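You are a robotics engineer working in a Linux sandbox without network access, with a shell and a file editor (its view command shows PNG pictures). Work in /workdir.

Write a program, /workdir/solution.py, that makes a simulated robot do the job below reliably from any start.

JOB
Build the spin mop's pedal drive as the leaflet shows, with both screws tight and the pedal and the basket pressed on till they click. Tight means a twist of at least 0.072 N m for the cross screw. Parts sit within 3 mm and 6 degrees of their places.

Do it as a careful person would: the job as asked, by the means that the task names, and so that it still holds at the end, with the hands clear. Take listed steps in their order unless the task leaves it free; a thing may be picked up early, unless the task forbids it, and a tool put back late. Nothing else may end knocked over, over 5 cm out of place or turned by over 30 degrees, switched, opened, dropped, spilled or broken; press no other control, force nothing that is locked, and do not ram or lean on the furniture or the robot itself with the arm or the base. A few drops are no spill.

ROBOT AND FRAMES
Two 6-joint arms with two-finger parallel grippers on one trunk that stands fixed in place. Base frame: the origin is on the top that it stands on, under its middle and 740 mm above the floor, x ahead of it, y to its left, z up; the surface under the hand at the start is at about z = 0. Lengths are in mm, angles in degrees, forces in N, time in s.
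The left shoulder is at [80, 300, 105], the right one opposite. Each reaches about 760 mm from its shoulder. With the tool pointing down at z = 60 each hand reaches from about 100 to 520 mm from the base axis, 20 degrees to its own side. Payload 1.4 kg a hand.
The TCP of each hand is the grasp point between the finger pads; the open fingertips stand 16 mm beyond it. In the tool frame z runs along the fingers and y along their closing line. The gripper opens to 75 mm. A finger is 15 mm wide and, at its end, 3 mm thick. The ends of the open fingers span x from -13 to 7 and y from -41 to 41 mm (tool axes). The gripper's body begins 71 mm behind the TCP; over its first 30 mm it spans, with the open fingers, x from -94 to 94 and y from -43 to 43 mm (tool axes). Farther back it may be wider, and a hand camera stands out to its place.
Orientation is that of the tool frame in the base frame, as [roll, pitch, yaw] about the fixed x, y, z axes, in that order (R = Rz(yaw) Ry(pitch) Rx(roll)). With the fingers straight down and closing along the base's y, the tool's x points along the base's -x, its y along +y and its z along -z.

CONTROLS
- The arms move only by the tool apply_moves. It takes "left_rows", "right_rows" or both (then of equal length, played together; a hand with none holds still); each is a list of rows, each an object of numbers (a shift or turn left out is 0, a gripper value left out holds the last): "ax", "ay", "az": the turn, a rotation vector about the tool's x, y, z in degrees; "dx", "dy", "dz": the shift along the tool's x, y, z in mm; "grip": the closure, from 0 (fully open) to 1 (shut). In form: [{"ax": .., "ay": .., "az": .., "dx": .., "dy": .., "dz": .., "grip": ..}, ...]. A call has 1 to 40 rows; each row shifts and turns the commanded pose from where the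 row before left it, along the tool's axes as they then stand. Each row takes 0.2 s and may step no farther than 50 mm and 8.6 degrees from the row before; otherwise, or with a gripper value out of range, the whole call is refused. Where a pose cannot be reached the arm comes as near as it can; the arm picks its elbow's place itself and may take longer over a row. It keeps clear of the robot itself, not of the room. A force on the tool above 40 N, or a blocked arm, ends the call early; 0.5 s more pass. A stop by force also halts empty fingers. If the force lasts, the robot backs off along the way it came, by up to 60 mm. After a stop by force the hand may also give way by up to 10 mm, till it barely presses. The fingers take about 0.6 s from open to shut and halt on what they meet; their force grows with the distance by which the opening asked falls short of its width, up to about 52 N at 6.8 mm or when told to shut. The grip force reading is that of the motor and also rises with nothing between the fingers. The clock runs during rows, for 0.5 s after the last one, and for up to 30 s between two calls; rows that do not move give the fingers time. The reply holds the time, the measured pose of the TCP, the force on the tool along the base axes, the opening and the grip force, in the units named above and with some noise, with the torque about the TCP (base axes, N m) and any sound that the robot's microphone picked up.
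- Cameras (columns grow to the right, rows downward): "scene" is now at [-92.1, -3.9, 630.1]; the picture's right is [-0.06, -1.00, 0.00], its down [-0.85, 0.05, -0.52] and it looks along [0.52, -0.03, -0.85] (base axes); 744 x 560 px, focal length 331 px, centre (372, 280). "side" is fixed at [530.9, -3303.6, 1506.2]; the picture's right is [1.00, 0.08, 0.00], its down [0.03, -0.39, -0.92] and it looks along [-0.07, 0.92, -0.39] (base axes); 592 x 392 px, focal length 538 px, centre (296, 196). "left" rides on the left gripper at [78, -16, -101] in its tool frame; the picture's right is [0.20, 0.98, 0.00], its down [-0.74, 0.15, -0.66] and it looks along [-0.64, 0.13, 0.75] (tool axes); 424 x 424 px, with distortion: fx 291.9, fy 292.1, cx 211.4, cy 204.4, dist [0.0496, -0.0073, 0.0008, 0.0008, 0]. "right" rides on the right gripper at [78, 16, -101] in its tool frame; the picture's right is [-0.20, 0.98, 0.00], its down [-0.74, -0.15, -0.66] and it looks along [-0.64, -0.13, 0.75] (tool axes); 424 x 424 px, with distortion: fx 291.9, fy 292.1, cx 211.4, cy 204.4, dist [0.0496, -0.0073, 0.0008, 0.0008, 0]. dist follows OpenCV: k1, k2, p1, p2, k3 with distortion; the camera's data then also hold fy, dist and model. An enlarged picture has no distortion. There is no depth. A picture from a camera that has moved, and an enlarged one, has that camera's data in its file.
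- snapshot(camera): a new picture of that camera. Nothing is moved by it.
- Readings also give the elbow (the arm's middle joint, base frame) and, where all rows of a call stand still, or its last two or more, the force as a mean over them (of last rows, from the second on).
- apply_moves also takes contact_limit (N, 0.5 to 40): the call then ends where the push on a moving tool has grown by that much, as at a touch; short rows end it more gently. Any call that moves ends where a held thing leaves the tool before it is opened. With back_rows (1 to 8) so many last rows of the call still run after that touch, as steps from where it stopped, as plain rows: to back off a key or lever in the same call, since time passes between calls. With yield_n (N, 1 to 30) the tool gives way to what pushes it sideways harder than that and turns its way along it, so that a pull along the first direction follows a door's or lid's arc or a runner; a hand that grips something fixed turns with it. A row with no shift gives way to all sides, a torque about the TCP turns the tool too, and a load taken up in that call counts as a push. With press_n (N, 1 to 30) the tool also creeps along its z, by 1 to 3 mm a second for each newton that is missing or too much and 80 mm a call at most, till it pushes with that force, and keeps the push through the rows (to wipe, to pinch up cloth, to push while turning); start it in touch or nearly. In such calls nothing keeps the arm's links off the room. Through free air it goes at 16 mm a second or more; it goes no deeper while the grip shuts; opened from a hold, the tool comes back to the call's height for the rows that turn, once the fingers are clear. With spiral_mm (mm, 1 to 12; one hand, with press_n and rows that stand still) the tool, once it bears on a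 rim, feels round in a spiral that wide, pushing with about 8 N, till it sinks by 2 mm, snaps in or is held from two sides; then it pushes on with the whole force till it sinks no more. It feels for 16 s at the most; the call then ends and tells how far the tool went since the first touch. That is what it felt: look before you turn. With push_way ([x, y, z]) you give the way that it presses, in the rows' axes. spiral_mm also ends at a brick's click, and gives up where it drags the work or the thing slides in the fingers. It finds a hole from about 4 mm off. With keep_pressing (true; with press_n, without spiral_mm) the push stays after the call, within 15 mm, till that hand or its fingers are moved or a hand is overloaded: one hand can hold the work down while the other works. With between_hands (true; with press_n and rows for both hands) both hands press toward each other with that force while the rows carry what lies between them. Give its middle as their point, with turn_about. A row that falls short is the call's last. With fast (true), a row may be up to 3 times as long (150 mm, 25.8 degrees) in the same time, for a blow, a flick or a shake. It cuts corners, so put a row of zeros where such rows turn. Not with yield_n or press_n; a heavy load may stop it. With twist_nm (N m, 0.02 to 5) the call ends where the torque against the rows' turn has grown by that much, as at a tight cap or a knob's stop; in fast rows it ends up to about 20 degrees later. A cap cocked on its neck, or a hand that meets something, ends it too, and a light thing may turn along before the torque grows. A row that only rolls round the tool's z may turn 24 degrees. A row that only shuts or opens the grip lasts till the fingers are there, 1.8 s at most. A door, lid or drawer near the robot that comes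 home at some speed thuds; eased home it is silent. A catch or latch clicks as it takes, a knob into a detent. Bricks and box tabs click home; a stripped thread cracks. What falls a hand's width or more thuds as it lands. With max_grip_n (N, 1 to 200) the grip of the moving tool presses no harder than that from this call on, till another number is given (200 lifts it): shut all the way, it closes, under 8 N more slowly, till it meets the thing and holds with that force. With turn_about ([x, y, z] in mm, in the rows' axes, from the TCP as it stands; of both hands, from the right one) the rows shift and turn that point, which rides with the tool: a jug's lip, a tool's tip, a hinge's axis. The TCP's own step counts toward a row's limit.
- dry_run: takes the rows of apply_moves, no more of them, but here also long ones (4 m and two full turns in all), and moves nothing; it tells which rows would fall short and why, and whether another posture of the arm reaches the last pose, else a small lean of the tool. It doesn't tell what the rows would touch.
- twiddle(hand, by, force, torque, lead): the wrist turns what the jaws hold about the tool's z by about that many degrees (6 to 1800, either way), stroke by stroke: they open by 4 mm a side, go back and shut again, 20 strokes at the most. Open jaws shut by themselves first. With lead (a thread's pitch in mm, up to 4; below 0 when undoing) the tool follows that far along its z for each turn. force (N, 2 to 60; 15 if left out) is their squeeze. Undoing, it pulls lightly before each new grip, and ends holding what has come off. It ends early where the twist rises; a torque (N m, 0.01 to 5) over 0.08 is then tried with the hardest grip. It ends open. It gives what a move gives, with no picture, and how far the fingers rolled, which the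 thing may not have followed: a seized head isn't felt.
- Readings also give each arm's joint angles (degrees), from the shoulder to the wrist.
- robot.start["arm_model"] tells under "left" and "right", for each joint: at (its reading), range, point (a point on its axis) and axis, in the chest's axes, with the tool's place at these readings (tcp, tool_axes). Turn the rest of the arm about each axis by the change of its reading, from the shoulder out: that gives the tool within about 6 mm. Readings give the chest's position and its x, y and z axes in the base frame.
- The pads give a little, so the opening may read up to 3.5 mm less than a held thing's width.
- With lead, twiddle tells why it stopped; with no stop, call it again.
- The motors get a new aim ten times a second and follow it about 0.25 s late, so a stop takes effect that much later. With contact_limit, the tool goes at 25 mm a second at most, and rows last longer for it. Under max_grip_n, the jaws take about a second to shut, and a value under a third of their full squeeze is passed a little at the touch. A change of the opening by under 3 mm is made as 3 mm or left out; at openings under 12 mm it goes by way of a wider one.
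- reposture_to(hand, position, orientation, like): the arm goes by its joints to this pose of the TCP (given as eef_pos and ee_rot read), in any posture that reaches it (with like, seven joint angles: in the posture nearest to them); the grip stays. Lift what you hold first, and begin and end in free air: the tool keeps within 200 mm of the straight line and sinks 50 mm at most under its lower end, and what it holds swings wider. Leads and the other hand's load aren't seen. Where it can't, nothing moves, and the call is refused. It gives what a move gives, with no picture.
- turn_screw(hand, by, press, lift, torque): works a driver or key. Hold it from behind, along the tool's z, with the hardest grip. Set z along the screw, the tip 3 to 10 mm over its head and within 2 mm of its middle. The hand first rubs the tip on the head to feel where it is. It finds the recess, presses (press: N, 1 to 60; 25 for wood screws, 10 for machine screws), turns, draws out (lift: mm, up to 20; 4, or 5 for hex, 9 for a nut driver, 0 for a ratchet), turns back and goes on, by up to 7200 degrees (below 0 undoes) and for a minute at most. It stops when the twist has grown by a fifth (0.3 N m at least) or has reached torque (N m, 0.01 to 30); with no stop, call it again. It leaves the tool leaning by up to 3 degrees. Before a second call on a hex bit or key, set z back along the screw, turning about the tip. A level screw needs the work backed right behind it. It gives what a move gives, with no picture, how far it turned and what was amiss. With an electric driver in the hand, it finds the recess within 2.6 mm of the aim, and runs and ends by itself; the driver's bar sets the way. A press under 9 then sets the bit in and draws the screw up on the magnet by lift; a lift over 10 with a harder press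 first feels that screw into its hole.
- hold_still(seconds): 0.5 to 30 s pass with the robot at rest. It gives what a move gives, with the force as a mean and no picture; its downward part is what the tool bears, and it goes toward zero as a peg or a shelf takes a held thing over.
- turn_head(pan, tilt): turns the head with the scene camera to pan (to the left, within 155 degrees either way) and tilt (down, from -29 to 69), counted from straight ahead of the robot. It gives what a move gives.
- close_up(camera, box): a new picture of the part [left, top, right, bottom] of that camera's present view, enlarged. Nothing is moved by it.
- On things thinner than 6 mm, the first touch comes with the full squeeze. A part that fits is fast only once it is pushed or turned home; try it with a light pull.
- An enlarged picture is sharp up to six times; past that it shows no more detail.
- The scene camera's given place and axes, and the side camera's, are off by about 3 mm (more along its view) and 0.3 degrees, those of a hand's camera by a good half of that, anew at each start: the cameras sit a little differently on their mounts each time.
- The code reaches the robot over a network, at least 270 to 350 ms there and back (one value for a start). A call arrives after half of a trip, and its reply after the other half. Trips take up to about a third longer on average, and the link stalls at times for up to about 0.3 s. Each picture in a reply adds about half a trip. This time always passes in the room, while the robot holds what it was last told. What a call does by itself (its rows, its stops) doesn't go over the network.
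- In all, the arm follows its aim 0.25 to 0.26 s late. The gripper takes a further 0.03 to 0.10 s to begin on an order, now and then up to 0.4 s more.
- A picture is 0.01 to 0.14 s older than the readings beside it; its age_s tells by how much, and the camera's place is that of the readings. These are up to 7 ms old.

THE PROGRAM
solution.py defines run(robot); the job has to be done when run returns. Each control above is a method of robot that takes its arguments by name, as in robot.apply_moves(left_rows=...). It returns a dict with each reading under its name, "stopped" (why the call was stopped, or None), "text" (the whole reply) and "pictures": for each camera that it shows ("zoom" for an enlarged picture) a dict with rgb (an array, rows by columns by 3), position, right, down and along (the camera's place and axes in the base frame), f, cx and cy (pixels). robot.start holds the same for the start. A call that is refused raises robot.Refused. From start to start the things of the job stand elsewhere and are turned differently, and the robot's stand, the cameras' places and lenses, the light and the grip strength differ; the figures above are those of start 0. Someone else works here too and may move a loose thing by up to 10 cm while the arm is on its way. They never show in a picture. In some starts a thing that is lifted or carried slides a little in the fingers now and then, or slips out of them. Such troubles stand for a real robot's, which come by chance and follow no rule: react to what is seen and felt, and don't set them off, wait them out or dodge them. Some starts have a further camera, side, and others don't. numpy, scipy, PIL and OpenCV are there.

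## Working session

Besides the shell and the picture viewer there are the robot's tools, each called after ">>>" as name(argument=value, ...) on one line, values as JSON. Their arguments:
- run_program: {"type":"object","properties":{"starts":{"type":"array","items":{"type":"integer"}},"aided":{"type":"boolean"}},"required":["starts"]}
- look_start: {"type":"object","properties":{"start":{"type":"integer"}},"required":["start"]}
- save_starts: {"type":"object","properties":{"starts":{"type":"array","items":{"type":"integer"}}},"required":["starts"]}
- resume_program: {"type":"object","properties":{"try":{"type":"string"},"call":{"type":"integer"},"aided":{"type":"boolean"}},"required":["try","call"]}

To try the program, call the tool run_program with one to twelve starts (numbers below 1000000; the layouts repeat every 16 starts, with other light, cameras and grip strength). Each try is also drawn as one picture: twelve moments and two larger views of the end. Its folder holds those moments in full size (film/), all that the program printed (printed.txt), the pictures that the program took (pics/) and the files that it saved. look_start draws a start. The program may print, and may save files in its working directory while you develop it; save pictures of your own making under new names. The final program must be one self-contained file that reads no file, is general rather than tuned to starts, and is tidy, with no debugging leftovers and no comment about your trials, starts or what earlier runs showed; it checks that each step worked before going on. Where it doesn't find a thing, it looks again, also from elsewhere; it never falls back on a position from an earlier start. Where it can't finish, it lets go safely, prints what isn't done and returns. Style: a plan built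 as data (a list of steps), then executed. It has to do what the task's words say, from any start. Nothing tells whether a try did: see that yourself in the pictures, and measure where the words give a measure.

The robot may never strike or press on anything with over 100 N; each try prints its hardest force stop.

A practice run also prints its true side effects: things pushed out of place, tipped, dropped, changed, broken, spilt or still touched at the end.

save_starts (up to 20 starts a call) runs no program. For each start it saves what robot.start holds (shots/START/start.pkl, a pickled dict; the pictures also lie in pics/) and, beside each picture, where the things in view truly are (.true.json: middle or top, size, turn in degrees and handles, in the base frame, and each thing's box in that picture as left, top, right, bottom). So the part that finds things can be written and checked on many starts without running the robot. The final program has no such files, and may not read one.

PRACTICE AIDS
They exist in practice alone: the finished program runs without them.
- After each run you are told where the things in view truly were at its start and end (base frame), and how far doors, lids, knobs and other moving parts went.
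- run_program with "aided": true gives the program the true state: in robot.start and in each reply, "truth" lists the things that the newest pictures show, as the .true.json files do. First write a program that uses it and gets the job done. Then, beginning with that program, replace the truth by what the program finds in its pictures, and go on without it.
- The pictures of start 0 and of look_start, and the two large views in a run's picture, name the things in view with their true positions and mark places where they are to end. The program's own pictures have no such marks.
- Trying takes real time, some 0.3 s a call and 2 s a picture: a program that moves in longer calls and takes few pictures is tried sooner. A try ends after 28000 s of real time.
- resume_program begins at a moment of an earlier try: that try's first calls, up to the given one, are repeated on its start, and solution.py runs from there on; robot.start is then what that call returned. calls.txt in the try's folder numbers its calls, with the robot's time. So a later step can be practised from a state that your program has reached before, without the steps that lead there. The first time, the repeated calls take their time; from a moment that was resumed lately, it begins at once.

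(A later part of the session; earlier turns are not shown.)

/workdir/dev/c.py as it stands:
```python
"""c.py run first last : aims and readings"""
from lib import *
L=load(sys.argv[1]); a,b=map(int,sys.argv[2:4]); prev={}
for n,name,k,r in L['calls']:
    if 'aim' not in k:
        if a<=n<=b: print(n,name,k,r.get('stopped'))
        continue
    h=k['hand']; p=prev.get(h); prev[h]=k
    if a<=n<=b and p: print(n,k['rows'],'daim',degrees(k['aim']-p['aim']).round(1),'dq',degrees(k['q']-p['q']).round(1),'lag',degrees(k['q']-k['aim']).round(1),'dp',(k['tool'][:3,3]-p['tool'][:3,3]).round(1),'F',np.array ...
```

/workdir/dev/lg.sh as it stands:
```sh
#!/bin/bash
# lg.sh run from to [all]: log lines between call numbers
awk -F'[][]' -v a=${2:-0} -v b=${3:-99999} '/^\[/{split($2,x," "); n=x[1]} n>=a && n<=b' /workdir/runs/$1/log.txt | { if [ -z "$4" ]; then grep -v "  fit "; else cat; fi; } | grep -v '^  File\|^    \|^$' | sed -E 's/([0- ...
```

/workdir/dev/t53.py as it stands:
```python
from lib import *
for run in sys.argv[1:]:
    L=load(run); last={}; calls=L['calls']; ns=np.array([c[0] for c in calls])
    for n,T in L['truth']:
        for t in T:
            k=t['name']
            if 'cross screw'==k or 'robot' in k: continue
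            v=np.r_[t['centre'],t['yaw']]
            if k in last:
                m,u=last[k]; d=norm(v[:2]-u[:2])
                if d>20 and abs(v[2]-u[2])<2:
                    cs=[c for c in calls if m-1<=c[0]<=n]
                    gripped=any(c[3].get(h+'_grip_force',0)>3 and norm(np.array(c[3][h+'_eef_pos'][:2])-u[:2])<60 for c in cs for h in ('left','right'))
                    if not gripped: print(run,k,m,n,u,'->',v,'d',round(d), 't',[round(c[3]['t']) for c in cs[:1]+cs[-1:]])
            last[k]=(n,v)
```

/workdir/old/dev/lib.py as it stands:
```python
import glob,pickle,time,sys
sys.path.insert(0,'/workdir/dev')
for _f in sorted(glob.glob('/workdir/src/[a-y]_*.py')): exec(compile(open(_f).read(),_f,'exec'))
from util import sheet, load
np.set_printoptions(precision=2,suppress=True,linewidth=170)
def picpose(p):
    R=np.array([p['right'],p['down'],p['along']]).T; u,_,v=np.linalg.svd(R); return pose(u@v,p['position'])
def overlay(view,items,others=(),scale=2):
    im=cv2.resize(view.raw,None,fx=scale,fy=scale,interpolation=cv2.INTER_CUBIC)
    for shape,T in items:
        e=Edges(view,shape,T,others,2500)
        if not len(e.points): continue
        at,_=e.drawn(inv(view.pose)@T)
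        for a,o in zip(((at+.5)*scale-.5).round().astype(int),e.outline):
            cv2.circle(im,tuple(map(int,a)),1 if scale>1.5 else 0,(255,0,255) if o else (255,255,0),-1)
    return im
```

```bash
cd /workdir/dev; python t53.py $(ls ../runs/04[23]*/log.pkl | cut -d/ -f3) 2>&1 | cut -c1-170
```

```text
042_start19 red spindle 315 348 [ 138.  -64.   37. -123.] -> [ 169.  -74.   37. -123.] d 33 t [599, 666]
042_start22 gear cover 47 51 [370. 179.  19.  86.] -> [409. 148.  19.  86.] d 50 t [96, 102]
042_start24 gear housing 1708 1712 [ 118. -478.  150.  132.] -> [ 238. -356.  149. -177.] d 171 t [3285, 3289]
042_start24 toothed bar 1708 1712 [ 153. -496.  186.  132.] -> [ 273. -340.  185. -177.] d 197 t [3285, 3289]
042_start24 return spring 1708 1712 [ 101. -546.  184.  -48.] -> [ 279. -412.  183.    3.] d 223 t [3285, 3289]
042_start24 yellow gear 1708 1712 [  86. -489.  139.    7.] -> [ 225. -387.  138.   58.] d 172 t [3285, 3289]
042_start24 red spindle 1708 1712 [  59. -457.  120. -113.] -> [ 184. -389.  119.  -62.] d 142 t [3285, 3289]
042_start24 pedal 1708 1712 [ 182. -465.  192.  132.] -> [ 267. -298.  191. -177.] d 187 t [3285, 3289]
042_start24 cross screwdriver 1758 1758 [210. -42.  15. -84.] -> [ 118. -887.   15.  -89.] d 850 t [3381, 3381]
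042_start24 cross screwdriver 1758 1762 [ 118. -887.   15.  -89.] -> [210. -42.  15. -84.] d 850 t [3381, 3392]
043_start0 gear housing 297 307 [378. -40.  18. -60.] -> [373. -87.  18. -77.] d 47 t [451, 466]
043_start0 gear cover 297 307 [404. -26.  32. -60.] -> [401. -81.  32. -78.] d 55 t [451, 466]
043_start1 cross screwdriver 5 5 [193. 216.  15. -97.] -> [  88. -644.   15.  -92.] d 866 t [8, 8]
043_start1 cross screwdriver 5 6 [  88. -644.   15.  -92.] -> [193. 216.  15. -97.] d 866 t [8, 8]
043_start1 cross screwdriver 6 6 [193. 216.  15. -97.] -> [  88. -644.   15.  -92.] d 866 t []
043_start1 cross screwdriver 6 7 [  88. -644.   15.  -92.] -> [193. 216.  15. -97.] d 866 t []
043_start1 cross screwdriver 7 7 [193. 216.  15. -97.] -> [  88. -644.   15.  -92.] d 866 t []
043_start1 cross screwdriver 7 8 [  88. -644.   15.  -92.] -> [193. 216.  15. -97.] d 866 t []
043_start1 cross screwdriver 8 8 [193. 216.  15. -97.] -> [  88. -644.   15.  -92.] d 866 t []
043_start1 cross screwdriver 8 9 [  88. -644.   15.  -92.] -> [193. 216.  15. -97.] d 866 t []
043_start1 cross screwdriver 9 9 [193. 216.  15. -97.] -> [  88. -644.   15.  -92.] d 866 t []
043_start1 cross screwdriver 9 10 [  88. -644.   15.  -92.] -> [193. 216.  15. -97.] d 866 t []
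043_start1 cross screwdriver 10 10 [193. 216.  15. -97.] -> [  88. -644.   15.  -92.] d 866 t []
043_start1 cross screwdriver 10 11 [  88. -644.   15.  -92.] -> [193. 216.  15. -97.] d 866 t []
043_start1 cross screwdriver 11 11 [193. 216.  15. -97.] -> [  88. -644.   15.  -92.] d 866 t []
043_start1 cross screwdriver 11 12 [  88. -644.   15.  -92.] -> [193. 216.  15. -97.] d 866 t []
043_start1 cross screwdriver 12 12 [193. 216.  15. -97.] -> [  88. -644.   15.  -92.] d 866 t []
043_start1 cross screwdriver 12 13 [  88. -644.   15.  -92.] -> [193. 216.  15. -97.] d 866 t []
043_start1 cross screwdriver 13 13 [193. 216.  15. -97.] -> [  88. -644.   15.  -92.] d 866 t []
043_start1 cross screwdriver 13 14 [  88. -644.   15.  -92.] -> [193. 216.  15. -97.] d 866 t []
043_start1 cross screwdriver 14 14 [193. 216.  15. -97.] -> [  88. -644.   15.  -92.] d 866 t []
043_start1 cross screwdriver 14 15 [  88. -644.   15.  -92.] -> [193. 216.  15. -97.] d 866 t []
043_start1 cross screwdriver 15 15 [193. 216.  15. -97.] -> [  88. -644.   15.  -92.] d 866 t []
043_start1 cross screwdriver 15 16 [  88. -644.   15.  -92.] -> [193. 216.  15. -97.] d 866 t []
043_start1 cross screwdriver 16 16 [193. 216.  15. -97.] -> [  88. -644.   15.  -92.] d 866 t []
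043_start1 cross screwdriver 16 17 [  88. -644.   15.  -92.] -> [193. 216.  15. -97.] d 866 t []
043_start1 cross screwdriver 17 17 [193. 216.  15. -97.] -> [  88. -644.   15.  -92.] d 866 t []
043_start1 cross screwdriver 17 18 [  88. -644.   15.  -92.] -> [193. 216.  15. -97.] d 866 t []
043_start1 cross screwdriver 18 18 [193. 216.  15. -97.] -> [  88. -644.   15.  -92.] d 866 t []
043_start1 cross screwdriver 18 19 [  88. -644.   15.  -92.] -> [193. 216.  15. -97.] d 866 t []
043_start1 cross screwdriver 19 19 [193. 216.  15. -97.] -> [  88. -644.   15.  -92.] d 866 t []
043_start1 cross screwdriver 19 20 [  88. -644.   15.  -92.] -> [193. 216.  15. -97.] d 866 t []
043_start1 cross screwdriver 20 20 [193. 216.  15. -97.] -> [  88. -644.   15.  -92.] d 866 t []
043_start1 cross screwdriver 20 21 [  88. -644.   15.  -92.] -> [193. 216.  15. -97.] d 866 t []
043_start1 cross screwdriver 21 21 [193. 216.  15. -97.] -> [  88. -644.   15.  -92.] d 866 t []
043_start1 cross screwdriver 21 22 [  88. -644.   15.  -92.] -> [193. 216.  15. -97.] d 866 t []
043_start1 cross screwdriver 22 22 [193. 216.  15. -97.] -> [  88. -644.   15.  -92.] d 866 t []
043_start1 cross screwdriver 22 23 [  88. -644.   15.  -92.] -> [193. 216.  15. -97.] d 866 t []
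043_start1 cross screwdriver 23 23 [193. 216.  15. -97.] -> [  88. -644.   15.  -92.] d 866 t []
043_start1 cross screwdriver 23 24 [  88. -644.   15.  -92.] -> [193. 216.  15. -97.] d 866 t []
043_start1 cross screwdriver 24 24 [193. 216.  15. -97.] -> [  88. -644.   15.  -92.] d 866 t []
043_start1 cross screwdriver 24 25 [  88. -644.   15.  -92.] -> [193. 216.  15. -97.] d 866 t []
043_start1 cross screwdriver 25 25 [193. 216.  15. -97.] -> [  88. -644.   15.  -92.] d 866 t []
043_start1 cross screwdriver 25 28 [  88. -644.   15.  -92.] -> [193. 216.  15. -97.] d 866 t [37, 42]
043_start1 cross screwdriver 38 41 [193. 216.  15. -97.] -> [  88. -644.   15.  -92.] d 866 t [59, 65]
043_start1 cross screwdriver 41 41 [  88. -644.   15.  -92.] -> [193. 216.  15. -97.] d 866 t [65, 65]
043_start1 cross screwdriver 41 42 [193. 216.  15. -97.] -> [  88. -644.   15.  -92.] d 866 t [65, 65]
043_start1 cross screwdriver 42 42 [  88. -644.   15.  -92.] -> [193. 216.  15. -97.] d 866 t []
043_start1 cross screwdriver 42 43 [193. 216.  15. -97.] -> [  88. -644.   15.  -92.] d 866 t []
043_start1 cross screwdriver 43 43 [  88. -644.   15.  -92.] -> [193. 216.  15. -97.] d 866 t []
043_start1 cross screwdriver 43 44 [193. 216.  15. -97.] -> [  88. -644.   15.  -92.] d 866 t []
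043_start1 cross screwdriver 44 44 [  88. -644.   15.  -92.] -> [193. 216.  15. -97.] d 866 t []
043_start1 cross screwdriver 44 45 [193. 216.  15. -97.] -> [  88. -644.   15.  -92.] d 866 t []
043_start1 cross screwdriver 45 45 [  88. -644.   15.  -92.] -> [193. 216.  15. -97.] d 866 t []
043_start1 cross screwdriver 45 46 [193. 216.  15. -97.] -> [  88. -644.   15.  -92.] d 866 t []
043_start1 cross screwdriver 46 46 [  88. -644.   15.  -92.] -> [193. 216.  15. -97.] d 866 t []
043_start1 cross screwdriver 46 47 [193. 216.  15. -97.] -> [  88. -644.   15.  -92.] d 866 t []
043_start1 cross screwdriver 47 47 [  88. -644.   15.  -92.] -> [193. 216.  15. -97.] d 866 t []
043_start1 cross screwdriver 47 48 [193. 216.  15. -97.] -> [  88. -644.   15.  -92.] d 866 t []
043_start1 cross screwdriver 48 48 [  88. -644.   15.  -92.] -> [193. 216.  15. -97.] d 866 t []
043_start1 cross screwdriver 48 49 [193. 216.  15. -97.] -> [  88. -644.   15.  -92.] d 866 t []
043_start1 cross screwdriver 49 49 [  88. -644.   15.  -92.] -> [193. 216.  15. -97.] d 866 t []
043_start1 cross screwdriver 49 50 [193. 216.  15. -97.] -> [  88. -644.   15.  -92.] d 866 t []
043_start1 cross screwdriver 50 50 [  88. -644.   15.  -92.] -> [193. 216.  15. -97.] d 866 t []
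043_start1 cross screwdriver 50 51 [193. 216.  15. -97.] -> [  88. -644.   15.  -92.] d 866 t []
043_start1 cross screwdriver 51 51 [  88. -644.   15.  -92.] -> [193. 216.  15. -97.] d 866 t []
043_start1 cross screwdriver 51 52 [193. 216.  15. -97.] -> [  88. -644.   15.  -92.] d 866 t []
043_start1 cross screwdriver 52 52 [  88. -644.   15.  -92.] -> [193. 216.  15. -97.] d 866 t []
043_start1 cross screwdriver 52 53 [193. 216.  15. -97.] -> [  88. -644.   15.  -92.] d 866 t []
043_start1 cross screwdriver 53 53 [  88. -644.   15.  -92.] -> [193. 216.  15. -97.] d 866 t []
043_start1 cross screwdriver 53 54 [193. 216.  15. -97.] -> [  88. -644.   15.  -92.] d 866 t []
043_start1 cross screwdriver 54 54 [  88. -644.   15.  -92.] -> [193. 216.  15. -97.] d 866 t []
043_start1 cross screwdriver 54 55 [193. 216.  15. -97.] -> [  88. -644.   15.  -92.] d 866 t []
043_start1 cross screwdriver 55 55 [  88. -644.   15.  -92.] -> [193. 216.  15. -97.] d 866 t []
043_start1 cross screwdriver 55 56 [193. 216.  15. -97.] -> [  88. -644.   15.  -92.] d 866 t []
043_start1 cross screwdriver 56 56 [  88. -644.   15.  -92.] -> [193. 216.  15. -97.] d 866 t []
043_start1 cross screwdriver 60 60 [193. 216.  15. -97.] -> [  88. -644.   15.  -92.] d 866 t [88, 88]
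043_start1 cross screwdriver 60 61 [  88. -644.   15.  -92.] -> [193. 216.  15. -97.] d 866 t [88, 88]
043_start1 cross screwdriver 61 61 [193. 216.  15. -97.] -> [  88. -644.   15.  -92.] d 866 t []
043_start1 cross screwdriver 64 64 [  88. -644.   15.  -92.] -> [193. 216.  15. -97.] d 866 t [96, 96]
043_start1 cross screwdriver 64 65 [193. 216.  15. -97.] -> [  88. -644.   15.  -92.] d 866 t [96, 96]
043_start1 cross screwdriver 65 65 [  88. -644.   15.  -92.] -> [193. 216.  15. -97.] d 866 t []
043_start1 cross screwdriver 68 68 [193. 216.  15. -97.] -> [  88. -644.   15.  -92.] d 866 t [104, 104]
043_start1 cross screwdriver 68 69 [  88. -644.   15.  -92.] -> [193. 216.  15. -97.] d 866 t [104, 104]
043_start1 cross screwdriver 69 69 [193. 216.  15. -97.] -> [  88. -644.   15.  -92.] d 866 t []
043_start1 cross screwdriver 69 72 [  88. -644.   15.  -92.] -> [193. 216.  15. -97.] d 866 t [108, 111]
043_start1 cross screwdriver 72 72 [193. 216.  15. -97.] -> [  88. -644.   15.  -92.] d 866 t [111, 111]
043_start1 cross screwdriver 72 73 [  88. -644.   15.  -92.] -> [193. 216.  15. -97.] d 866 t [111, 111]
043_start1 cross screwdriver 73 73 [193. 216.  15. -97.] -> [  88. -644.   15.  -92.] d 866 t []
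043_start1 cross screwdriver 73 76 [  88. -644.   15.  -92.] -> [193. 216.  15. -97.] d 866 t [114, 119]
043_start1 cross screwdriver 76 76 [193. 216.  15. -97.] -> [  88. -644.   15.  -92.] d 866 t [119, 119]
043_start1 cross screwdriver 76 77 [  88. -644.   15.  -92.] -> [193. 216.  15. -97.] d 866 t [119, 119]
043_start1 cross screwdriver 77 77 [193. 216.  15. -97.] -> [  88. -644.   15.  -92.] d 866 t []
043_start1 cross screwdriver 77 81 [  88. -644.   15.  -92.] -> [193. 216.  15. -97.] d 866 t [125, 131]
043_start1 cross screwdriver 98 98 [193. 216.  15. -97.] -> [  88. -644.   15.  -92.] d 866 t [181, 181]
043_start1 cross screwdriver 98 100 [  88. -644.   15.  -92.] -> [193. 216.  15. -97.] d 866 t [181, 184]
043_start1 cross screwdriver 100 100 [193. 216.  15. -97.] -> [  88. -644.   15.  -92.] d 866 t [184, 184]
043_start1 cross screwdriver 100 112 [  88. -644.   15.  -92.] -> [193. 216.  15. -97.] d 866 t [184, 203]
043_start1 cross screwdriver 112 112 [193. 216.  15. -97.] -> [  88. -644.   15.  -92.] d 866 t [203, 203]
043_start1 cross screwdriver 112 114 [  88. -644.   15.  -92.] -> [193. 216.  15. -97.] d 866 t [203, 209]
043_start1 cross screwdriver 114 114 [193. 216.  15. -97.] -> [  88. -644.   15.  -92.] d 866 t [209, 209]
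043_start1 cross screwdriver 114 125 [  88. -644.   15.  -92.] -> [193. 216.  15. -97.] d 866 t [209, 225]
043_start1 cross screwdriver 125 125 [193. 216.  15. -97.] -> [  88. -644.   15.  -92.] d 866 t [225, 225]
043_start1 cross screwdriver 131 131 [  88. -644.   15.  -92.] -> [193. 216.  15. -97.] d 866 t [239, 239]
043_start10 red spindle 167 171 [ 590. -182.   32.  126.] -> [ 562. -240.   32.  127.] d 64 t [263, 267]
043_start14 cross screwdriver 36 39 [177. 150.  15. -80.] -> [ 118. -761.   15.  -88.] d 913 t [56, 62]
043_start14 cross screwdriver 39 39 [ 118. -761.   15.  -88.] -> [177. 150.  15. -80.] d 913 t [62, 62]
043_start14 cross screwdriver 39 40 [177. 150.  15. -80.] -> [ 118. -761.   15.  -88.] d 913 t [62, 62]
043_start14 cross screwdriver 40 40 [ 118. -761.   15.  -88.] -> [177. 150.  15. -80.] d 913 t []
043_start14 cross screwdriver 40 41 [177. 150.  15. -80.] -> [ 118. -761.   15.  -88.] d 913 t []
043_start14 cross screwdriver 41 41 [ 118. -761.   15.  -88.] -> [177. 150.  15. -80.] d 913 t []
043_start14 cross screwdriver 41 42 [177. 150.  15. -80.] -> [ 118. -761.   15.  -88.] d 913 t []
043_start14 cross screwdriver 42 42 [ 118. -761.   15.  -88.] -> [177. 150.  15. -80.] d 913 t []
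043_start14 cross screwdriver 42 43 [177. 150.  15. -80.] -> [ 118. -761.   15.  -88.] d 913 t []
043_start14 cross screwdriver 43 43 [ 118. -761.   15.  -88.] -> [177. 150.  15. -80.] d 913 t []
043_start14 cross screwdriver 43 44 [177. 150.  15. -80.] -> [ 118. -761.   15.  -88.] d 913 t []
043_start14 cross screwdriver 44 44 [ 118. -761.   15.  -88.] -> [177. 150.  15. -80.] d 913 t []
043_start14 cross screwdriver 44 45 [177. 150.  15. -80.] -> [ 118. -761.   15.  -88.] d 913 t []
043_start14 cross screwdriver 45 45 [ 118. -761.   15.  -88.] -> [177. 150.  15. -80.] d 913 t []
043_start14 cross screwdriver 45 46 [177. 150.  15. -80.] -> [ 118. -761.   15.  -88.] d 913 t []
043_start14 cross screwdriver 46 46 [ 118. -761.   15.  -88.] -> [177. 150.  15. -80.] d 913 t []
043_start14 cross screwdriver 46 47 [177. 150.  15. -80.] -> [ 118. -761.   15.  -88.] d 913 t []
043_start14 cross screwdriver 47 47 [ 118. -761.   15.  -88.] -> [177. 150.  15. -80.] d 913 t []
043_start14 cross screwdriver 47 48 [177. 150.  15. -80.] -> [ 118. -761.   15.  -88.] d 913 t []
043_start14 cross screwdriver 48 48 [ 118. -761.   15.  -88.] -> [177. 150.  15. -80.] d 913 t []
043_start14 cross screwdriver 48 49 [177. 150.  15. -80.] -> [ 118. -761.   15.  -88.] d 913 t []
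043_start14 cross screwdriver 49 49 [ 118. -761.   15.  -88.] -> [177. 150.  15. -80.] d 913 t []
043_start14 cross screwdriver 49 50 [177. 150.  15. -80.] -> [ 118. -761.   15.  -88.] d 913 t []
043_start14 cross screwdriver 50 50 [ 118. -761.   15.  -88.] -> [177. 150.  15. -80.] d 913 t []
043_start14 cross screwdriver 50 51 [177. 150.  15. -80.] -> [ 118. -761.   15.  -88.] d 913 t []
043_start14 cross screwdriver 51 51 [ 118. -761.   15.  -88.] -> [177. 150.  15. -80.] d 913 t []
043_start14 cross screwdriver 51 52 [177. 150.  15. -80.] -> [ 118. -761.   15.  -88.] d 913 t []
043_start14 cross screwdriver 52 52 [ 118. -761.   15.  -88.] -> [177. 150.  15. -80.] d 913 t []
043_start14 cross screwdriver 52 53 [177. 150.  15. -80.] -> [ 118. -761.   15.  -88.] d 913 t []
043_start14 cross screwdriver 53 53 [ 118. -761.   15.  -88.] -> [177. 150.  15. -80.] d 913 t []
043_start14 cross screwdriver 53 54 [177. 150.  15. -80.] -> [ 118. -761.   15.  -88.] d 913 t []
043_start14 cross screwdriver 54 54 [ 118. -761.   15.  -88.] -> [177. 150.  15. -80.] d 913 t []
043_start14 gear housing 246 250 [351.  44.  18. -67.] -> [ 295.  185.   18. -169.] d 152 t [445, 460]
043_start14 return spring 246 250 [304. 192.  12.  79.] -> [367. 256.  12. 101.] d 90 t [445, 460]
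043_start14 gear cover 246 250 [377.  57.  32. -67.] -> [ 301.  157.   32. -170.] d 126 t [445, 460]
043_start14 spring rest 246 250 [ 304.  191.    5. -101.] -> [367. 255.   5. -79.] d 90 t [445, 460]
043_start14 gear housing 250 254 [ 295.  185.   18. -169.] -> [346. 229.  18. 150.] d 67 t [460, 475]
043_start14 return spring 250 254 [367. 256.  12. 101.] -> [446. 235.  12.  60.] d 82 t [460, 475]
043_start14 gear cover 250 254 [ 301.  157.   32. -170.] -> [333. 205.  32. 149.] d 58 t [460, 475]
043_start14 spring rest 250 254 [367. 255.   5. -79.] -> [ 446.  234.    5. -120.] d 82 t [460, 475]
043_start14 gear housing 254 258 [346. 229.  18. 150.] -> [367. 236.  18. 137.] d 22 t [475, 490]
043_start14 return spring 254 258 [446. 235.  12.  60.] -> [450. 203.  12.  47.] d 32 t [475, 490]
043_start14 spring rest 254 258 [ 446.  234.    5. -120.] -> [ 451.  204.    5. -133.] d 30 t [475, 490]
043_start6 toothed bar 226 279 [ 393. -127.   15.  149.] -> [ 401. -151.   15.  146.] d 25 t [370, 452]
```

```bash
cd /workdir; dev/lg.sh 043_start14 225 275 | cut -c1-260 | head -60; cd dev; python c.py 043_start14 240 258 | cut -c1-200
```

```text
[226 392s] seated? [ 1.6 -0.4 0.1 -1.3 -6.2 4.5]
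[226 392s] === STATE 9 screw 1 wall 12.1
[233 409s] settled after 1
[239 418s] pinch -2.25 [ 1.39 -0.25 0.09] 8.4 [-2.1 1. 2.9]
[242 430s] stroke 216.0 miss [ 0.3 -1.5 0.41] bias [0. 0. 0.] [1.5 0.1 3.6] (155, -60.0, [379.0, 139.0, 39.0])
[243 433s] pinch -2.25 [ 0.02 -1.53 0.32] 7.7 [-0.3 -0.2 1.8]
[246 445s] stroke 432.0 miss [-0.7 0.48 0.43] bias [ 0.15 -0.75 0. ] [-1.1 0.2 3.1] (311, -67.0, [380.0, 137.0, 38.0])
[247 448s] pinch -2.25 [-0.79 -0.18 0.43] 7.7 [-1. 1.1 2.9]
[250 460s] stroke 648.0 miss [ 0.24 -0.59 0.58] bias [-0.2 -0.51 0. ] [-4.1 2.7 2. ] (199, -170.0, [380.0, 137.0, 38.0])
[251 463s] pinch -2.25 [ 0.58 -0.14 0.55] 7.7 [ 2.6 -0.3 3.2]
[254 475s] stroke 864.0 miss [0.22 0.86 0.37] bias [-0.08 -0.8 0. ] [-2.5 1.4 2.9] (25, 149.0, [379.0, 137.0, 38.0])
[255 477s] pinch -2.25 [-0.23 0.88 0.54] 7.9 [-0.8 2. 1.8]
[258 490s] stroke 1080.0 miss [-0.69 1.61 0.85] bias [ 0.03 -0.37 0. ] [-5.4 1.8 1.6] (181, 137.0, [378.0, 140.0, 37.0])
[259 492s] pinch -2.25 [-0.88 1.86 0.65] 7.7 [0.5 0. 1.5]
[262 504s] stroke 1296.0 miss [2.24 1.27 7.29] bias [-0.31 0.43 0. ] [-2.2 1.4 5.2] (331, 132.0, [376.0, 139.0, 37.0])
[268 514s] settled after 1
[273 522s] pinch -1.67 [-0.73 0.21 -0.47] 7.7 [0.5 0.1 3. ]
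240 27 daim [ -13.9   -0.2   -2.8   -0.1    1.6 -202.8] dq [ -13.8    1.5   -2.    -0.1    1.6 -202.6] lag [0.  0.3 0.2 0.4 0.1 0.3] dp [-0.3  0.7  0.5] F [-0.  2. -0.] w 8.1
241 23 daim [ 13.6  -0.7   2.8  -0.1  -0.9 202.5] dq [ 13.6  -2.1   2.8  -0.5  -1.3 202.3] lag [ 0.1 -1.2  0.2 -0.  -0.2  0.1] dp [-0.7 -0.3 -0.1] F [2. 0. 4.] w 20.0
243 1 daim [0. 0. 0. 0. 0. 0.] dq [-0.   0.1 -0.1  0.1 -0.  -0.2] lag [ 0.1 -1.1  0.1  0.1 -0.3 -0. ] dp [-0.3 -0.  -0.1] F [-0. -0.  2.] w 7.7
244 27 daim [ -13.3    0.8   -3.1    0.8    0.8 -203.4] dq [ -13.2    2.7   -3.8    0.7    0.7 -202.8] lag [ 0.2  0.7 -0.5  0.  -0.3  0.6] dp [ 4.6 -0.6  0.2] F [ 4. -2.  3.] w 7.7
245 23 daim [ 13.6  -1.    3.4  -0.9  -0.8 203. ] dq [ 13.4  -3.    4.1  -1.   -0.5 202.6] lag [-0.1 -1.2  0.2 -0.   0.   0.2] dp [-4.6  2.8 -0.2] F [-1.  0.  3.] w 19.8
247 1 daim [0. 0. 0. 0. 0. 0.] dq [-0.   0.  -0.  -0.1 -0.2 -0.3] lag [-0.1 -1.2  0.2 -0.1 -0.2 -0.1] dp [-0.1 -0.6 -0. ] F [-1.  1.  3.] w 7.7
248 27 daim [ -13.8    0.9   -3.3    1.1    0.7 -203. ] dq [ -13.7    2.6   -3.6    1.2    0.5 -202.3] lag [-0.   0.5 -0.1  0.  -0.4  0.7] dp [ 1.  -2.9 -0. ] F [-0.  0. -1.] w 7.7
249 23 daim [ 13.8  -0.7   3.   -1.   -0.7 203. ] dq [ 13.7  -2.3   3.2  -0.9  -0.5 202.3] lag [-0.1 -1.1  0.1  0.1 -0.2  0. ] dp [0.  2.4 0.2] F [-4.  3.  2.] w 19.8
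251 1 daim [0. 0. 0. 0. 0. 0.] dq [ 0.1  0.2 -0.3  0.3 -0.1  0.1] lag [-0.  -0.9 -0.2  0.4 -0.3  0.1] dp [ 0.4  0.4 -0. ] F [ 3. -0.  3.] w 7.7
252 27 daim [ -13.7    0.7   -3.     0.7    0.7 -202.9] dq [ -13.8    2.2   -2.9    0.9    0.4 -202.3] lag [-0.1  0.5 -0.1  0.5 -0.6  0.7] dp [-1.3 -2.5 -0.2] F [ 3. -2. -0.] w 7.7
253 23 daim [ 13.8  -0.8   3.1  -0.8  -0.6 202.8] dq [ 13.7  -2.3   3.2  -1.1   0.1 202. ] lag [-0.1 -1.1 -0.   0.2  0.  -0.1] dp [0.9 3.4 0. ] F [-2.  1.  3.] w 19.8
255 1 daim [0. 0. 0. 0. 0. 0.] dq [ 0.   0.  -0.1  0.2 -0.1 -0.1] lag [-0.1 -1.  -0.1  0.5 -0.1 -0.2] dp [-0.4  0.   0.2] F [-1.  2.  2.] w 7.9
256 27 daim [ -13.8    0.5   -2.8    0.7   -0.5 -203.2] dq [ -13.7    2.    -2.8    0.9   -0.2 -202. ] lag [ 0.   0.4 -0.1  0.7  0.2  0.9] dp [-1.9 -2.3  0.2] F [ 6. -4.  2.] w 7.9
257 23 daim [ 13.7  -0.5   2.8  -0.7   0.5 203.3] dq [ 13.6  -2.4   3.3  -1.3   0.6 202.2] lag [-0.1 -1.5  0.4  0.1  0.3 -0.1] dp [1.3 2.9 0.2] F [-5.  2.  2.] w 20.0
```

```bash
cd /workdir; dev/lg.sh 043_start14 274 520 | grep -v settled | cut -c1-190 | head -70; echo; grep -h "stroke" runs/042_start24/log.txt | sed -E 's/([0-9]\.[0-9]{2})[0-9]+/\1/g; s/  +/ /g' | cut -c1-150 | head -30
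```

```text
[276 534s] stroke 1512.0 miss [-0.7 0.15 -0.03] bias [0.81 1.07 0. ] [-1.9 1.4 1.4] (118, 131.0, [377.0, 137.0, 36.0])
[277 536s] pinch -1.67 [-1.17 0.35 -0.29] 7.7 [-5.6 1.5 0.6]
[280 548s] stroke 1728.0 miss [0.22 0.65 0. ] bias [0.46 1.14 0. ] [-0.3 0.7 3.2] (271, 124.0, [376.0, 139.0, 36.0])
[281 551s] pinch -1.67 [-0.74 0.81 -0.08] 7.7 [-1.1 2.1 1.4]
[284 563s] stroke 1944.0 miss [-0.42 0.13 -0.14] bias [0.57 1.47 0. ] [-4.4 2.1 0.5] (62, 121.0, [376.0, 139.0, 35.0])
[285 565s] pinch -1.67 [-0.95 0.26 -0.18] 7.7 [-3.5 1.3 1.1]
[287 572s] creep 2160.0 0.06 (212, 119.0, [376.0, 138.0, 35.0])
[289 578s] stroke 2160.0 miss [-0.78 0.44 -0.2 ] bias [0.36 1.54 0. ] [-1.5 0.1 2.8] (212, 119.0, [376.0, 138.0, 35.0])
[290 581s] pinch -1.67 [-1.58 0.58 -0.22] 7.7 [-0.3 0.7 0.9]
[292 582s] creep 2168.0 0.06 (204, 120.0, [376.0, 137.0, 35.0])
[294 584s] creep 2176.0 0.08 (197, 119.0, [375.0, 137.0, 35.0])
[296 586s] creep 2183.99 0.06 (189, 119.0, [375.0, 137.0, 35.0])
[298 588s] creep 2191.99 0.08 (182, 119.0, [375.0, 137.0, 35.0])
[300 590s] creep 2199.99 0.11 (174, 119.0, [375.0, 137.0, 35.0])
[302 592s] creep 2207.99 0.06 (166, 119.0, [375.0, 138.0, 35.0])
[304 593s] creep 2215.99 0.09 (158, 119.0, [375.0, 138.0, 35.0])
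[306 595s] creep 2223.99 0.11 (151, 118.0, [374.0, 138.0, 35.0])
[308 597s] creep 2231.99 0.12 (143, 118.0, [374.0, 139.0, 35.0])
[310 599s] creep 2239.99 0.08 (135, 118.0, [374.0, 139.0, 35.0])
[312 601s] creep 2247.99 0.09 (128, 118.0, [374.0, 139.0, 35.0])
[314 603s] creep 2255.99 0.05 (120, 118.0, [374.0, 139.0, 35.0])
[316 605s] creep 2263.99 0.06 (113, 117.0, [374.0, 139.0, 35.0])
[318 607s] creep 2271.99 0.05 (105, 117.0, [374.0, 139.0, 35.0])
[320 609s] creep 2279.99 0.05 (97, 117.0, [374.0, 139.0, 35.0])
[322 611s] creep 2287.99 0.03 (89, 117.0, [374.0, 139.0, 35.0])
[324 613s] creep 2295.99 0.07 (81, 117.0, [375.0, 139.0, 35.0])
[326 615s] creep 2303.99 0.07 (73, 117.0, [375.0, 139.0, 35.0])
[328 617s] creep 2311.99 0.07 (65, 117.0, [375.0, 139.0, 35.0])
[330 619s] creep 2319.99 0.09 (57, 117.0, [375.0, 139.0, 35.0])
[332 621s] creep 2327.99 0.07 (49, 117.0, [376.0, 139.0, 34.0])
[334 623s] creep 2335.99 0.07 (42, 117.0, [376.0, 139.0, 34.0])
[336 625s] creep 2343.99 0.08 (34, 117.0, [376.0, 139.0, 34.0])
[338 626s] creep 2351.99 0.02 (26, 117.0, [377.0, 139.0, 34.0])
[340 629s] creep 2359.99 0.05 (18, 117.0, [377.0, 139.0, 34.0])
[342 631s] creep 2367.99 0.05 (9, 118.0, [378.0, 140.0, 34.0])
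[344 633s] creep 2375.99 0.07 (1, 118.0, [378.0, 139.0, 34.0])
[346 639s] stroke 2375.99 miss [ 0.75 -0.27 0.01] bias [-0.03 1.76 0. ] [-2.4 0.7 1.9] (1, 118.0, [378.0, 139.0, 34.0])
[347 642s] pinch -1.67 [ 0.44 0.04 -0.08] 7.7 [-3.6 1.2 0.1]
[349 643s] creep 2383.99 0.08 (353, 118.0, [379.0, 139.0, 34.0])
[351 644s] creep 2391.99 0.07 (345, 118.0, [379.0, 139.0, 34.0])
[353 646s] creep 2399.99 0.07 (337, 118.0, [379.0, 140.0, 34.0])
[355 648s] creep 2407.99 0.10 (330, 118.0, [379.0, 140.0, 34.0])
[357 650s] creep 2415.99 0.09 (321, 118.0, [379.0, 140.0, 34.0])
[359 652s] creep 2423.99 0.06 (313, 118.0, [379.0, 140.0, 34.0])
[361 654s] creep 2431.99 0.08 (306, 118.0, [379.0, 140.0, 34.0])
[363 655s] creep 2439.99 0.07 (298, 118.0, [379.0, 140.0, 34.0])
[365 657s] creep 2447.99 0.07 (290, 118.0, [379.0, 140.0, 34.0])
[367 659s] creep 2455.99 0.12 (281, 118.0, [379.0, 140.0, 34.0])
[369 661s] creep 2463.99 0.06 (274, 118.0, [379.0, 139.0, 34.0])
[371 663s] creep 2471.99 0.06 (266, 118.0, [379.0, 139.0, 34.0])
[373 665s] creep 2479.99 0.09 (257, 118.0, [379.0, 139.0, 34.0])
[375 667s] creep 2487.99 0.04 (250, 118.0, [379.0, 139.0, 34.0])
[377 669s] creep 2495.99 0.07 (243, 117.0, [379.0, 138.0, 34.0])
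[379 670s] creep 2503.99 0.04 (234, 117.0, [379.0, 137.0, 34.0])
[381 672s] creep 2511.99 0.08 (226, 118.0, [379.0, 137.0, 34.0])
[383 674s] creep 2519.99 0.05 (218, 118.0, [379.0, 137.0, 34.0])
[385 676s] creep 2527.99 0.08 (210, 118.0, [379.0, 137.0, 34.0])
[387 678s] creep 2535.99 0.10 (202, 118.0, [379.0, 137.0, 34.0])
[389 680s] creep 2543.99 0.08 (195, 117.0, [379.0, 137.0, 34.0])
[391 682s] creep 2551.99 0.06 (188, 116.0, [378.0, 137.0, 34.0])
[393 684s] creep 2559.99 0.08 (181, 116.0, [378.0, 137.0, 34.0])
[395 686s] creep 2567.99 0.13 (174, 115.0, [377.0, 138.0, 34.0])
[397 687s] creep 2575.99 0.07 (171, 111.0, [375.0, 138.0, 34.0])
[399 689s] creep 2583.99 0.10 (169, 105.0, [376.0, 139.0, 34.0])
[401 691s] creep 2591.99 0.09 (168, 99.0, [377.0, 138.0, 34.0])
[403 698s] stroke 2591.99 miss [-0.26 0.59 -0.05] bias [0.34 1.62 0. ] [-2.4 0.6 0.7] (168, 100.0, [379.0, 136.0, 34.0])
[404 700s] pinch -1.67 [-0.15 0.52 -0.13] 7.9 [-2.9 1.6 1.5]
[406 702s] creep 2599.99 0.11 (168, 93.0, [376.0, 137.0, 34.0])
[408 704s] creep 2607.99 0.11 (168, 85.0, [375.0, 137.0, 34.0])
[410 705s] creep 2615.99 0.13 (167, 78.0, [376.0, 137.0, 34.0])

[457 897s] stroke 4.32 (301, -87.0, [401.0, 93.0, 39.0])
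[478 948s] stroke 3.84 (86, -86.0, [400.0, 90.0, 38.0])
[501 1009s] stroke 3.35 (236, -87.0, [401.0, 90.0, 38.0])
[521 1059s] stroke 2.87 (23, -87.0, [401.0, 89.0, 37.0])
[541 1122s] stroke 2.39 (173, -88.0, [400.0, 89.0, 37.0])
[559 1166s] stroke 1.91 (324, -88.0, [400.0, 89.0, 36.0])
[580 1216s] stroke 1.43 (111, -88.0, [400.0, 89.0, 36.0])
[609 1270s] stroke 0.96 (47, -88.0, [401.0, 88.0, 35.0])
[648 1338s] stroke 0.48 (195, -90.0, [402.0, 86.0, 35.0])
[680 1398s] stroke 0.16 (76, -89.0, [400.0, 88.0, 34.0])
[708 1452s] stroke 4.32 (11, -89.0, [332.0, 86.0, 39.0])
[726 1495s] stroke 3.84 (157, -88.0, [329.0, 88.0, 38.0])
[743 1535s] stroke 3.35 (306, -89.0, [328.0, 90.0, 38.0])
[763 1581s] stroke 2.87 (91, -89.0, [329.0, 92.0, 37.0])
[780 1623s] stroke 2.39 (237, -90.0, [330.0, 94.0, 37.0])
[800 1673s] stroke 1.91 (23, -90.0, [329.0, 95.0, 36.0])
[818 1716s] stroke 1.43 (172, -90.0, [329.0, 95.0, 36.0])
[845 1768s] stroke 0.96 (108, -91.0, [330.0, 95.0, 35.0])
[879 1826s] stroke 0.48 (258, -90.0, [330.0, 94.0, 35.0])
[910 1882s] stroke 0.16 (146, -90.0, [329.0, 95.0, 34.0])
```

```bash
cd /workdir; dev/lg.sh 043_start14 420 900 | grep -v "settled\|creep" | cut -c1-250 | head -50; cat runs/043_start14/printed.txt | cut -c1-400
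```

```text
[431 727s] reply apply_moves {'stopped': 'stopped in row 1 (left hand): the held thing left the tool; the commanded pose is now the measured one', 'stopped in row 1 (left hand)': 'the held thing left 
[431 727s] TROUBLE the left arm was stopped: stopped in row 1 (left hand): the held thing left the tool; the commanded pose is now the measured one
[438 736s] TROUBLE the cover is not where it was seen
[462 764s] gap [ 0.04 -0. 0.65]
[462 764s] === STATE 11 screwdriver wall 31.5
[462 764s] screwdriver direct inf relay 14.27
[467 774s] TROUBLE the screwdriver is not where it was seen
[486 786s] screwdriver direct inf relay 14.66
[499 825s] pick short 0.45 miss [ 0.08 0.67 -0.37]
[500 826s] closed 32.6
[514 846s] screwdriver direct 6.63 relay inf
[528 878s] pick short 0.00 miss [0.66 0.57 0.41]
[529 880s] closed 32.6
[537 894s] bit 0.84 [ 0.12 -4.43 -0.03]
[537 894s] === STATE screw 1 up wall 34.9
[540 899s] bit 0.77 [-0.48 1.02 0.05]
[546 906s] bit 0.65 [-0.28 0.27 -2.26]
[551 913s] bit 0.86 [-0.53 4.96 -0.03]
[556 922s] bit 0.83 [ 0. 2.21 -2.49]
[556 922s] engage [2.58 3.88] felt [ 0.61 2.87 -0.01]
[562 928s] bit 0.83 [-0.88 0.42 -0.01]
[565 933s] bit 0.85 [ 0. 0.87 -0.39]
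[565 933s] engage [-6.2 7.93] felt [-6.98 7.53 -2.09]
[570 938s] bit 0.84 [ 0.45 0.81 -0.01]
[576 951s] TIME CAP
[576 951s] cpu 67.46 rss 247
Trying to run screw 1 down: the left arm was stopped: stopped in row 1 (left hand): the held thing left the tool; the commanded pose is now the measured one.
Trying to run screw 1 down: the cover is not where it was seen.
Trying to tighten screw 1: the screwdriver is not where it was seen.
TIME CAP
```

```bash
cd /workdir; dev/lg.sh 043_start14 424 431 | cut -c1-130;  dev/lg.sh 043_start14 462 468 all | cut -c1-150; dev/lg.sh 043_start14 533 576 all | cut -c1-150; cd dev; python c.py 043_start14 427 431 | cut -c1-200;  python c.py 043_start14 547 570 | cut -c1-200; python v.py 043_start14 467 551 556 562 565 570
```

```text
[424 718s] creep 2671.99 0.10 (166, 67.0, [372.0, 140.0, 34.0])
[426 720s] creep 2679.99 0.13 (166, 67.0, [372.0, 140.0, 34.0])
[428 722s] creep 2687.99 0.08 (166, 67.0, [371.0, 140.0, 34.0])
[430 724s] creep 2695.99 0.08 (166, 67.0, [371.0, 140.0, 34.0])
[431 727s] reply apply_moves {'stopped': 'stopped in row 1 (left hand): the held thing left the tool; the commanded pose is now th
[431 727s] TROUBLE the left arm was stopped: stopped in row 1 (left hand): the held thing left the tool; the commanded pose is now
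[462 764s] fit left screw 1 0.77/0.87 sh0.60 d [ 1.9 -0.6 -0.6] r [0.2 0.3 0.1]
[462 764s] gap [ 0.04 -0. 0.65]
[462 764s] === STATE 11 screwdriver wall 31.5
[462 764s] screwdriver direct inf relay 14.27
[466 774s] fit right screwdriver 0.78/0.79 sh0.80 d [-10.1 -14.6 11.3] r [-4.6 2.6 -3.6]
[466 774s] fit right screwdriver 0.71/0.72 sh0.81 d [-0.6 -0.9 0.8] r [-0.4 0.7 -0.2]
[466 774s] fit right screwdriver 0.78/0.79 sh0.80 d [-10.1 -14.6 11.3] r [-4.6 2.6 -3.6]
[467 774s] fit right screwdriver 0.73/0.77 sh0.80 d [-10.2 -14.6 11.5] r [-4.5 -0.1 -3.7]
[467 774s] fit right screwdriver 0.72/0.74 sh0.81 d [-0.4 -0.7 0.5] r [-0.4 2.9 -0.2]
[467 774s] fit right screwdriver 0.73/0.77 sh0.80 d [-10.2 -14.6 11.5] r [-4.5 -0.1 -3.7]
[467 774s] TROUBLE the screwdriver is not where it was seen
[535 894s] fit right cover 0.87/0.89 sh0.98 d [-1.4 0.3 -1. ] r [-0. -0.3 -0.1]
[536 894s] fit right cover 0.89/0.91 sh0.97 d [-0. 0.5 -0.8] r [ 0.1 -0.2 -0. ]
[537 894s] fit right screw 1 0.88/0.78 sh0.75 d [ 0.3 0.5 -0. ] r [-0. 0.1 0. ]
[537 894s] bit 0.84 [ 0.12 -4.43 -0.03]
[537 894s] === STATE screw 1 up wall 34.9
[539 899s] fit right cover 0.87/0.91 sh0.97 d [-0.1 -0.1 -0.7] r [ 0.1 -0.2 -0. ]
[540 899s] fit right screw 1 0.78/0.74 sh0.74 d [ 0.3 0.5 -0. ] r [-0.1 0.1 0. ]
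[540 899s] bit 0.77 [-0.48 1.02 0.05]
[545 906s] fit right cover 0.85/0.89 sh0.97 d [-0.1 0.1 -0.8] r [ 0.1 -0.2 -0. ]
[546 906s] fit right screw 1 0.87/0.83 sh0.74 d [ 0.2 0.5 -0. ] r [-0.1 0.1 0. ]
[546 906s] bit 0.65 [-0.28 0.27 -2.26]
[550 913s] fit right cover 0.87/0.90 sh0.96 d [-0.1 -0.2 -0.7] r [ 0. -0.2 0. ]
[551 913s] fit right screw 1 0.76/0.71 sh0.74 d [ 0.3 0.5 -0. ] r [-0.1 0.1 0. ]
[551 913s] bit 0.86 [-0.53 4.96 -0.03]
[553 919s] settled after 2
[556 922s] bit 0.83 [ 0. 2.21 -2.49]
[556 922s] engage [2.58 3.88] felt [ 0.61 2.87 -0.01]
[561 928s] fit right cover 0.90/0.92 sh0.96 d [-0.1 0. -0.7] r [ 0. -0.2 -0. ]
[562 928s] fit right screw 1 0.81/0.79 sh0.75 d [ 0.3 0.4 -0. ] r [-0.1 0. 0. ]
[562 928s] bit 0.83 [-0.88 0.42 -0.01]
[562 928s] settled after 0
[565 933s] bit 0.85 [ 0. 0.87 -0.39]
[565 933s] engage [-6.2 7.93] felt [-6.98 7.53 -2.09]
[569 938s] fit right cover 0.87/0.91 sh0.96 d [-0.1 -0. -0.8] r [ 0. -0.2 0. ]
[570 938s] fit right screw 1 0.79/0.73 sh0.75 d [ 0.2 0.6 -0. ] r [0. 0.1 0. ]
[570 938s] bit 0.84 [ 0.45 0.81 -0.01]
[573 947s] settled after 3
[576 951s] TIME CAP
[576 951s] cpu 67.46 rss 247
427 1 daim [-0.8  0.5 -0.7  0.2 -0.4 -7.2] dq [-0.7  0.5 -0.8  0.1 -0.3 -7.4] lag [ 0.4 -0.7  0.7  0.5 -0.3  0.4] dp [ 0.6 -0.5  0. ] F [-2.  1. -0.] w 7.7
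429 1 daim [-0.8  0.3 -0.5  0.1  0.3 -7.2] dq [-1.   0.3 -0.5  0.   0.2 -7.2] lag [ 0.2 -0.7  0.7  0.4 -0.5  0.4] dp [ 0.2 -1.1 -0.1] F [-4.  3. -1.] w 7.3
431 1 daim [-0.8  0.1 -0.2  0.  -0.1 -7.2] dq [-0.9 -0.  -0.1 -0.5  0.1 -7.1] lag [ 0.1 -0.8  0.7 -0.1 -0.2  0.4] dp [ 1.3 -1.4  0.2] F [0. 0. 0.] w 0.7
547 3 daim [ 0.  -2.3  0.   0.   0.   0. ] dq [ 0.  -1.9  0.4 -0.4 -0.   0. ] lag [ 0.   0.7  0.4  0.2 -0.5  0.1] dp [-2.4  2.3  9.3] F [ 1. -0. -0.] w 32.3
548 3 daim [ 0.  -0.4  0.   0.   0.   0. ] dq [ 0.1 -0.5  0.1 -0.  -0.1 -0.3] lag [ 0.1  0.6  0.5  0.2 -0.6 -0.2] dp [-0.9  0.9  2.1] F [ 2. -2. -0.] w 32.3
549 5 daim [-3.3  1.4 -1.2  4.8  1.6  4.5] dq [-3.2  0.5 -0.8  4.5  1.1  4.5] lag [ 0.2 -0.3  0.9 -0.1 -1.1 -0.2] dp [-15.1  -9.8  -2.7] F [-2.  5. -5.] w 32.3
552 7 daim [ 0.2 -0.5  0.6 -0.8 -1.1 -0.2] dq [ 0.   0.3 -0.4 -0.4 -0.1  0.2] lag [ 0.   0.5 -0.1  0.2  0.   0.2] dp [ 2.4 -2.6  0.8] F [ 1. -1.  1.] w 32.1
553 7 daim [ 0.  -0.5  0.5  0.4  0.4  0.2] dq [-0.  -0.6  0.8 -0.1  0.  -0.1] lag [-0.   0.5  0.1 -0.3 -0.4 -0.1] dp [-2.   2.  -1.1] F [ 2. -2.  1.] w 32.1
554 3 daim [-0.   1.2 -0.1 -0.8 -0.1 -0.1] dq [ 0.2  0.1  0.1 -0.3 -0.2 -0.3] lag [ 0.2 -0.6  0.4  0.1 -0.5 -0.3] dp [ 0.6 -0.3 -1.2] F [-1.  1. -1.] w 32.1
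555 4 daim [ 0.3 -0.1  1.   1.2 -2.4 -0.1] dq [ 0.   0.4 -0.   0.6 -0.2  0. ] lag [ 0.  -0.1 -0.7 -0.5  1.7 -0.1] dp [-0.9  0.4 -3.1] F [ 0. -2.  4.] w 32.1
557 1 daim [ 0.  -0.5 -0.9 -1.   2.1 -0.1] dq [ 0.  -0.1  0.1 -0.2  0.  -0.1] lag [ 0.   0.3  0.3  0.2 -0.5 -0.1] dp [ 0.3 -0.1  0.3] F [-1. -1. -3.] w 32.1
558 3 daim [ 0.  -1.9  0.   0.   0.   0. ] dq [-0.  -1.3  0.2 -0.  -0.  -0. ] lag [-0.   0.9  0.5  0.2 -0.5 -0.2] dp [-2.2  2.1  6.6] F [ 1.  0. -2.] w 32.1
559 3 daim [ 0.  -0.3  0.   0.   0.   0. ] dq [ 0.  -0.4  0.   0.  -0.   0.3] lag [-0.   0.8  0.5  0.2 -0.5  0.1] dp [-0.6  0.5  1.6] F [-0. -1. -2.] w 32.1
560 3 daim [ 0.6  1.6 -0.7 -0.6 -0.9 -0.1] dq [ 0.3  0.7 -0.9  0.1 -0.2  0. ] lag [-0.4 -0.1  0.3  0.9  0.1  0.2] dp [ 3.  -1.7  0.5] F [-3.  2. -4.] w 32.1
563 3 daim [-0.4  0.6  0.1  0.3  0.6  0.2] dq [-0.   0.3 -0.  -0.5 -0.  -0.1] lag [-0.1 -0.4  0.1  0.2 -0.4 -0.1] dp [ 1.7 -1.7 -0.9] F [-0.  0.  1.] w 32.1
564 4 daim [-0.   0.2  0.9  1.4 -2.3 -0. ] dq [-0.1  0.5  0.6  1.1 -1.6  0.1] lag [-0.2 -0.1 -0.1 -0.1  0.2  0. ] dp [ -5.2  -0.7 -10. ] F [ 0. -0.  2.] w 32.1
566 1 daim [-0.1 -0.4 -0.3 -0.6  0.6  0. ] dq [ 0.1 -0.2  0.2 -0.3 -0.  -0.2] lag [ 0.   0.2  0.4  0.1 -0.5 -0.2] dp [ 0.3 -0.1  0.1] F [-1.  2. -1.] w 32.1
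567 3 daim [ 0.  -2.1  0.   0.   0.   0. ] dq [ 0.  -1.6 -0.1 -0.  -0.1 -0.1] lag [ 0.1  0.7  0.3  0.1 -0.6 -0.3] dp [-2.1  1.8  9.3] F [ 1. -1. -1.] w 32.1
568 4 daim [ 0.7  1.5  0.3 -1.9  2.  -0.6] dq [ 0.5  0.6  0.1 -1.6  1.5 -0.3] lag [-0.1 -0.2  0.   0.4 -1.   0. ] dp [7.5 1.5 0.4] F [ 2. -3.  2.] w 31.9
```

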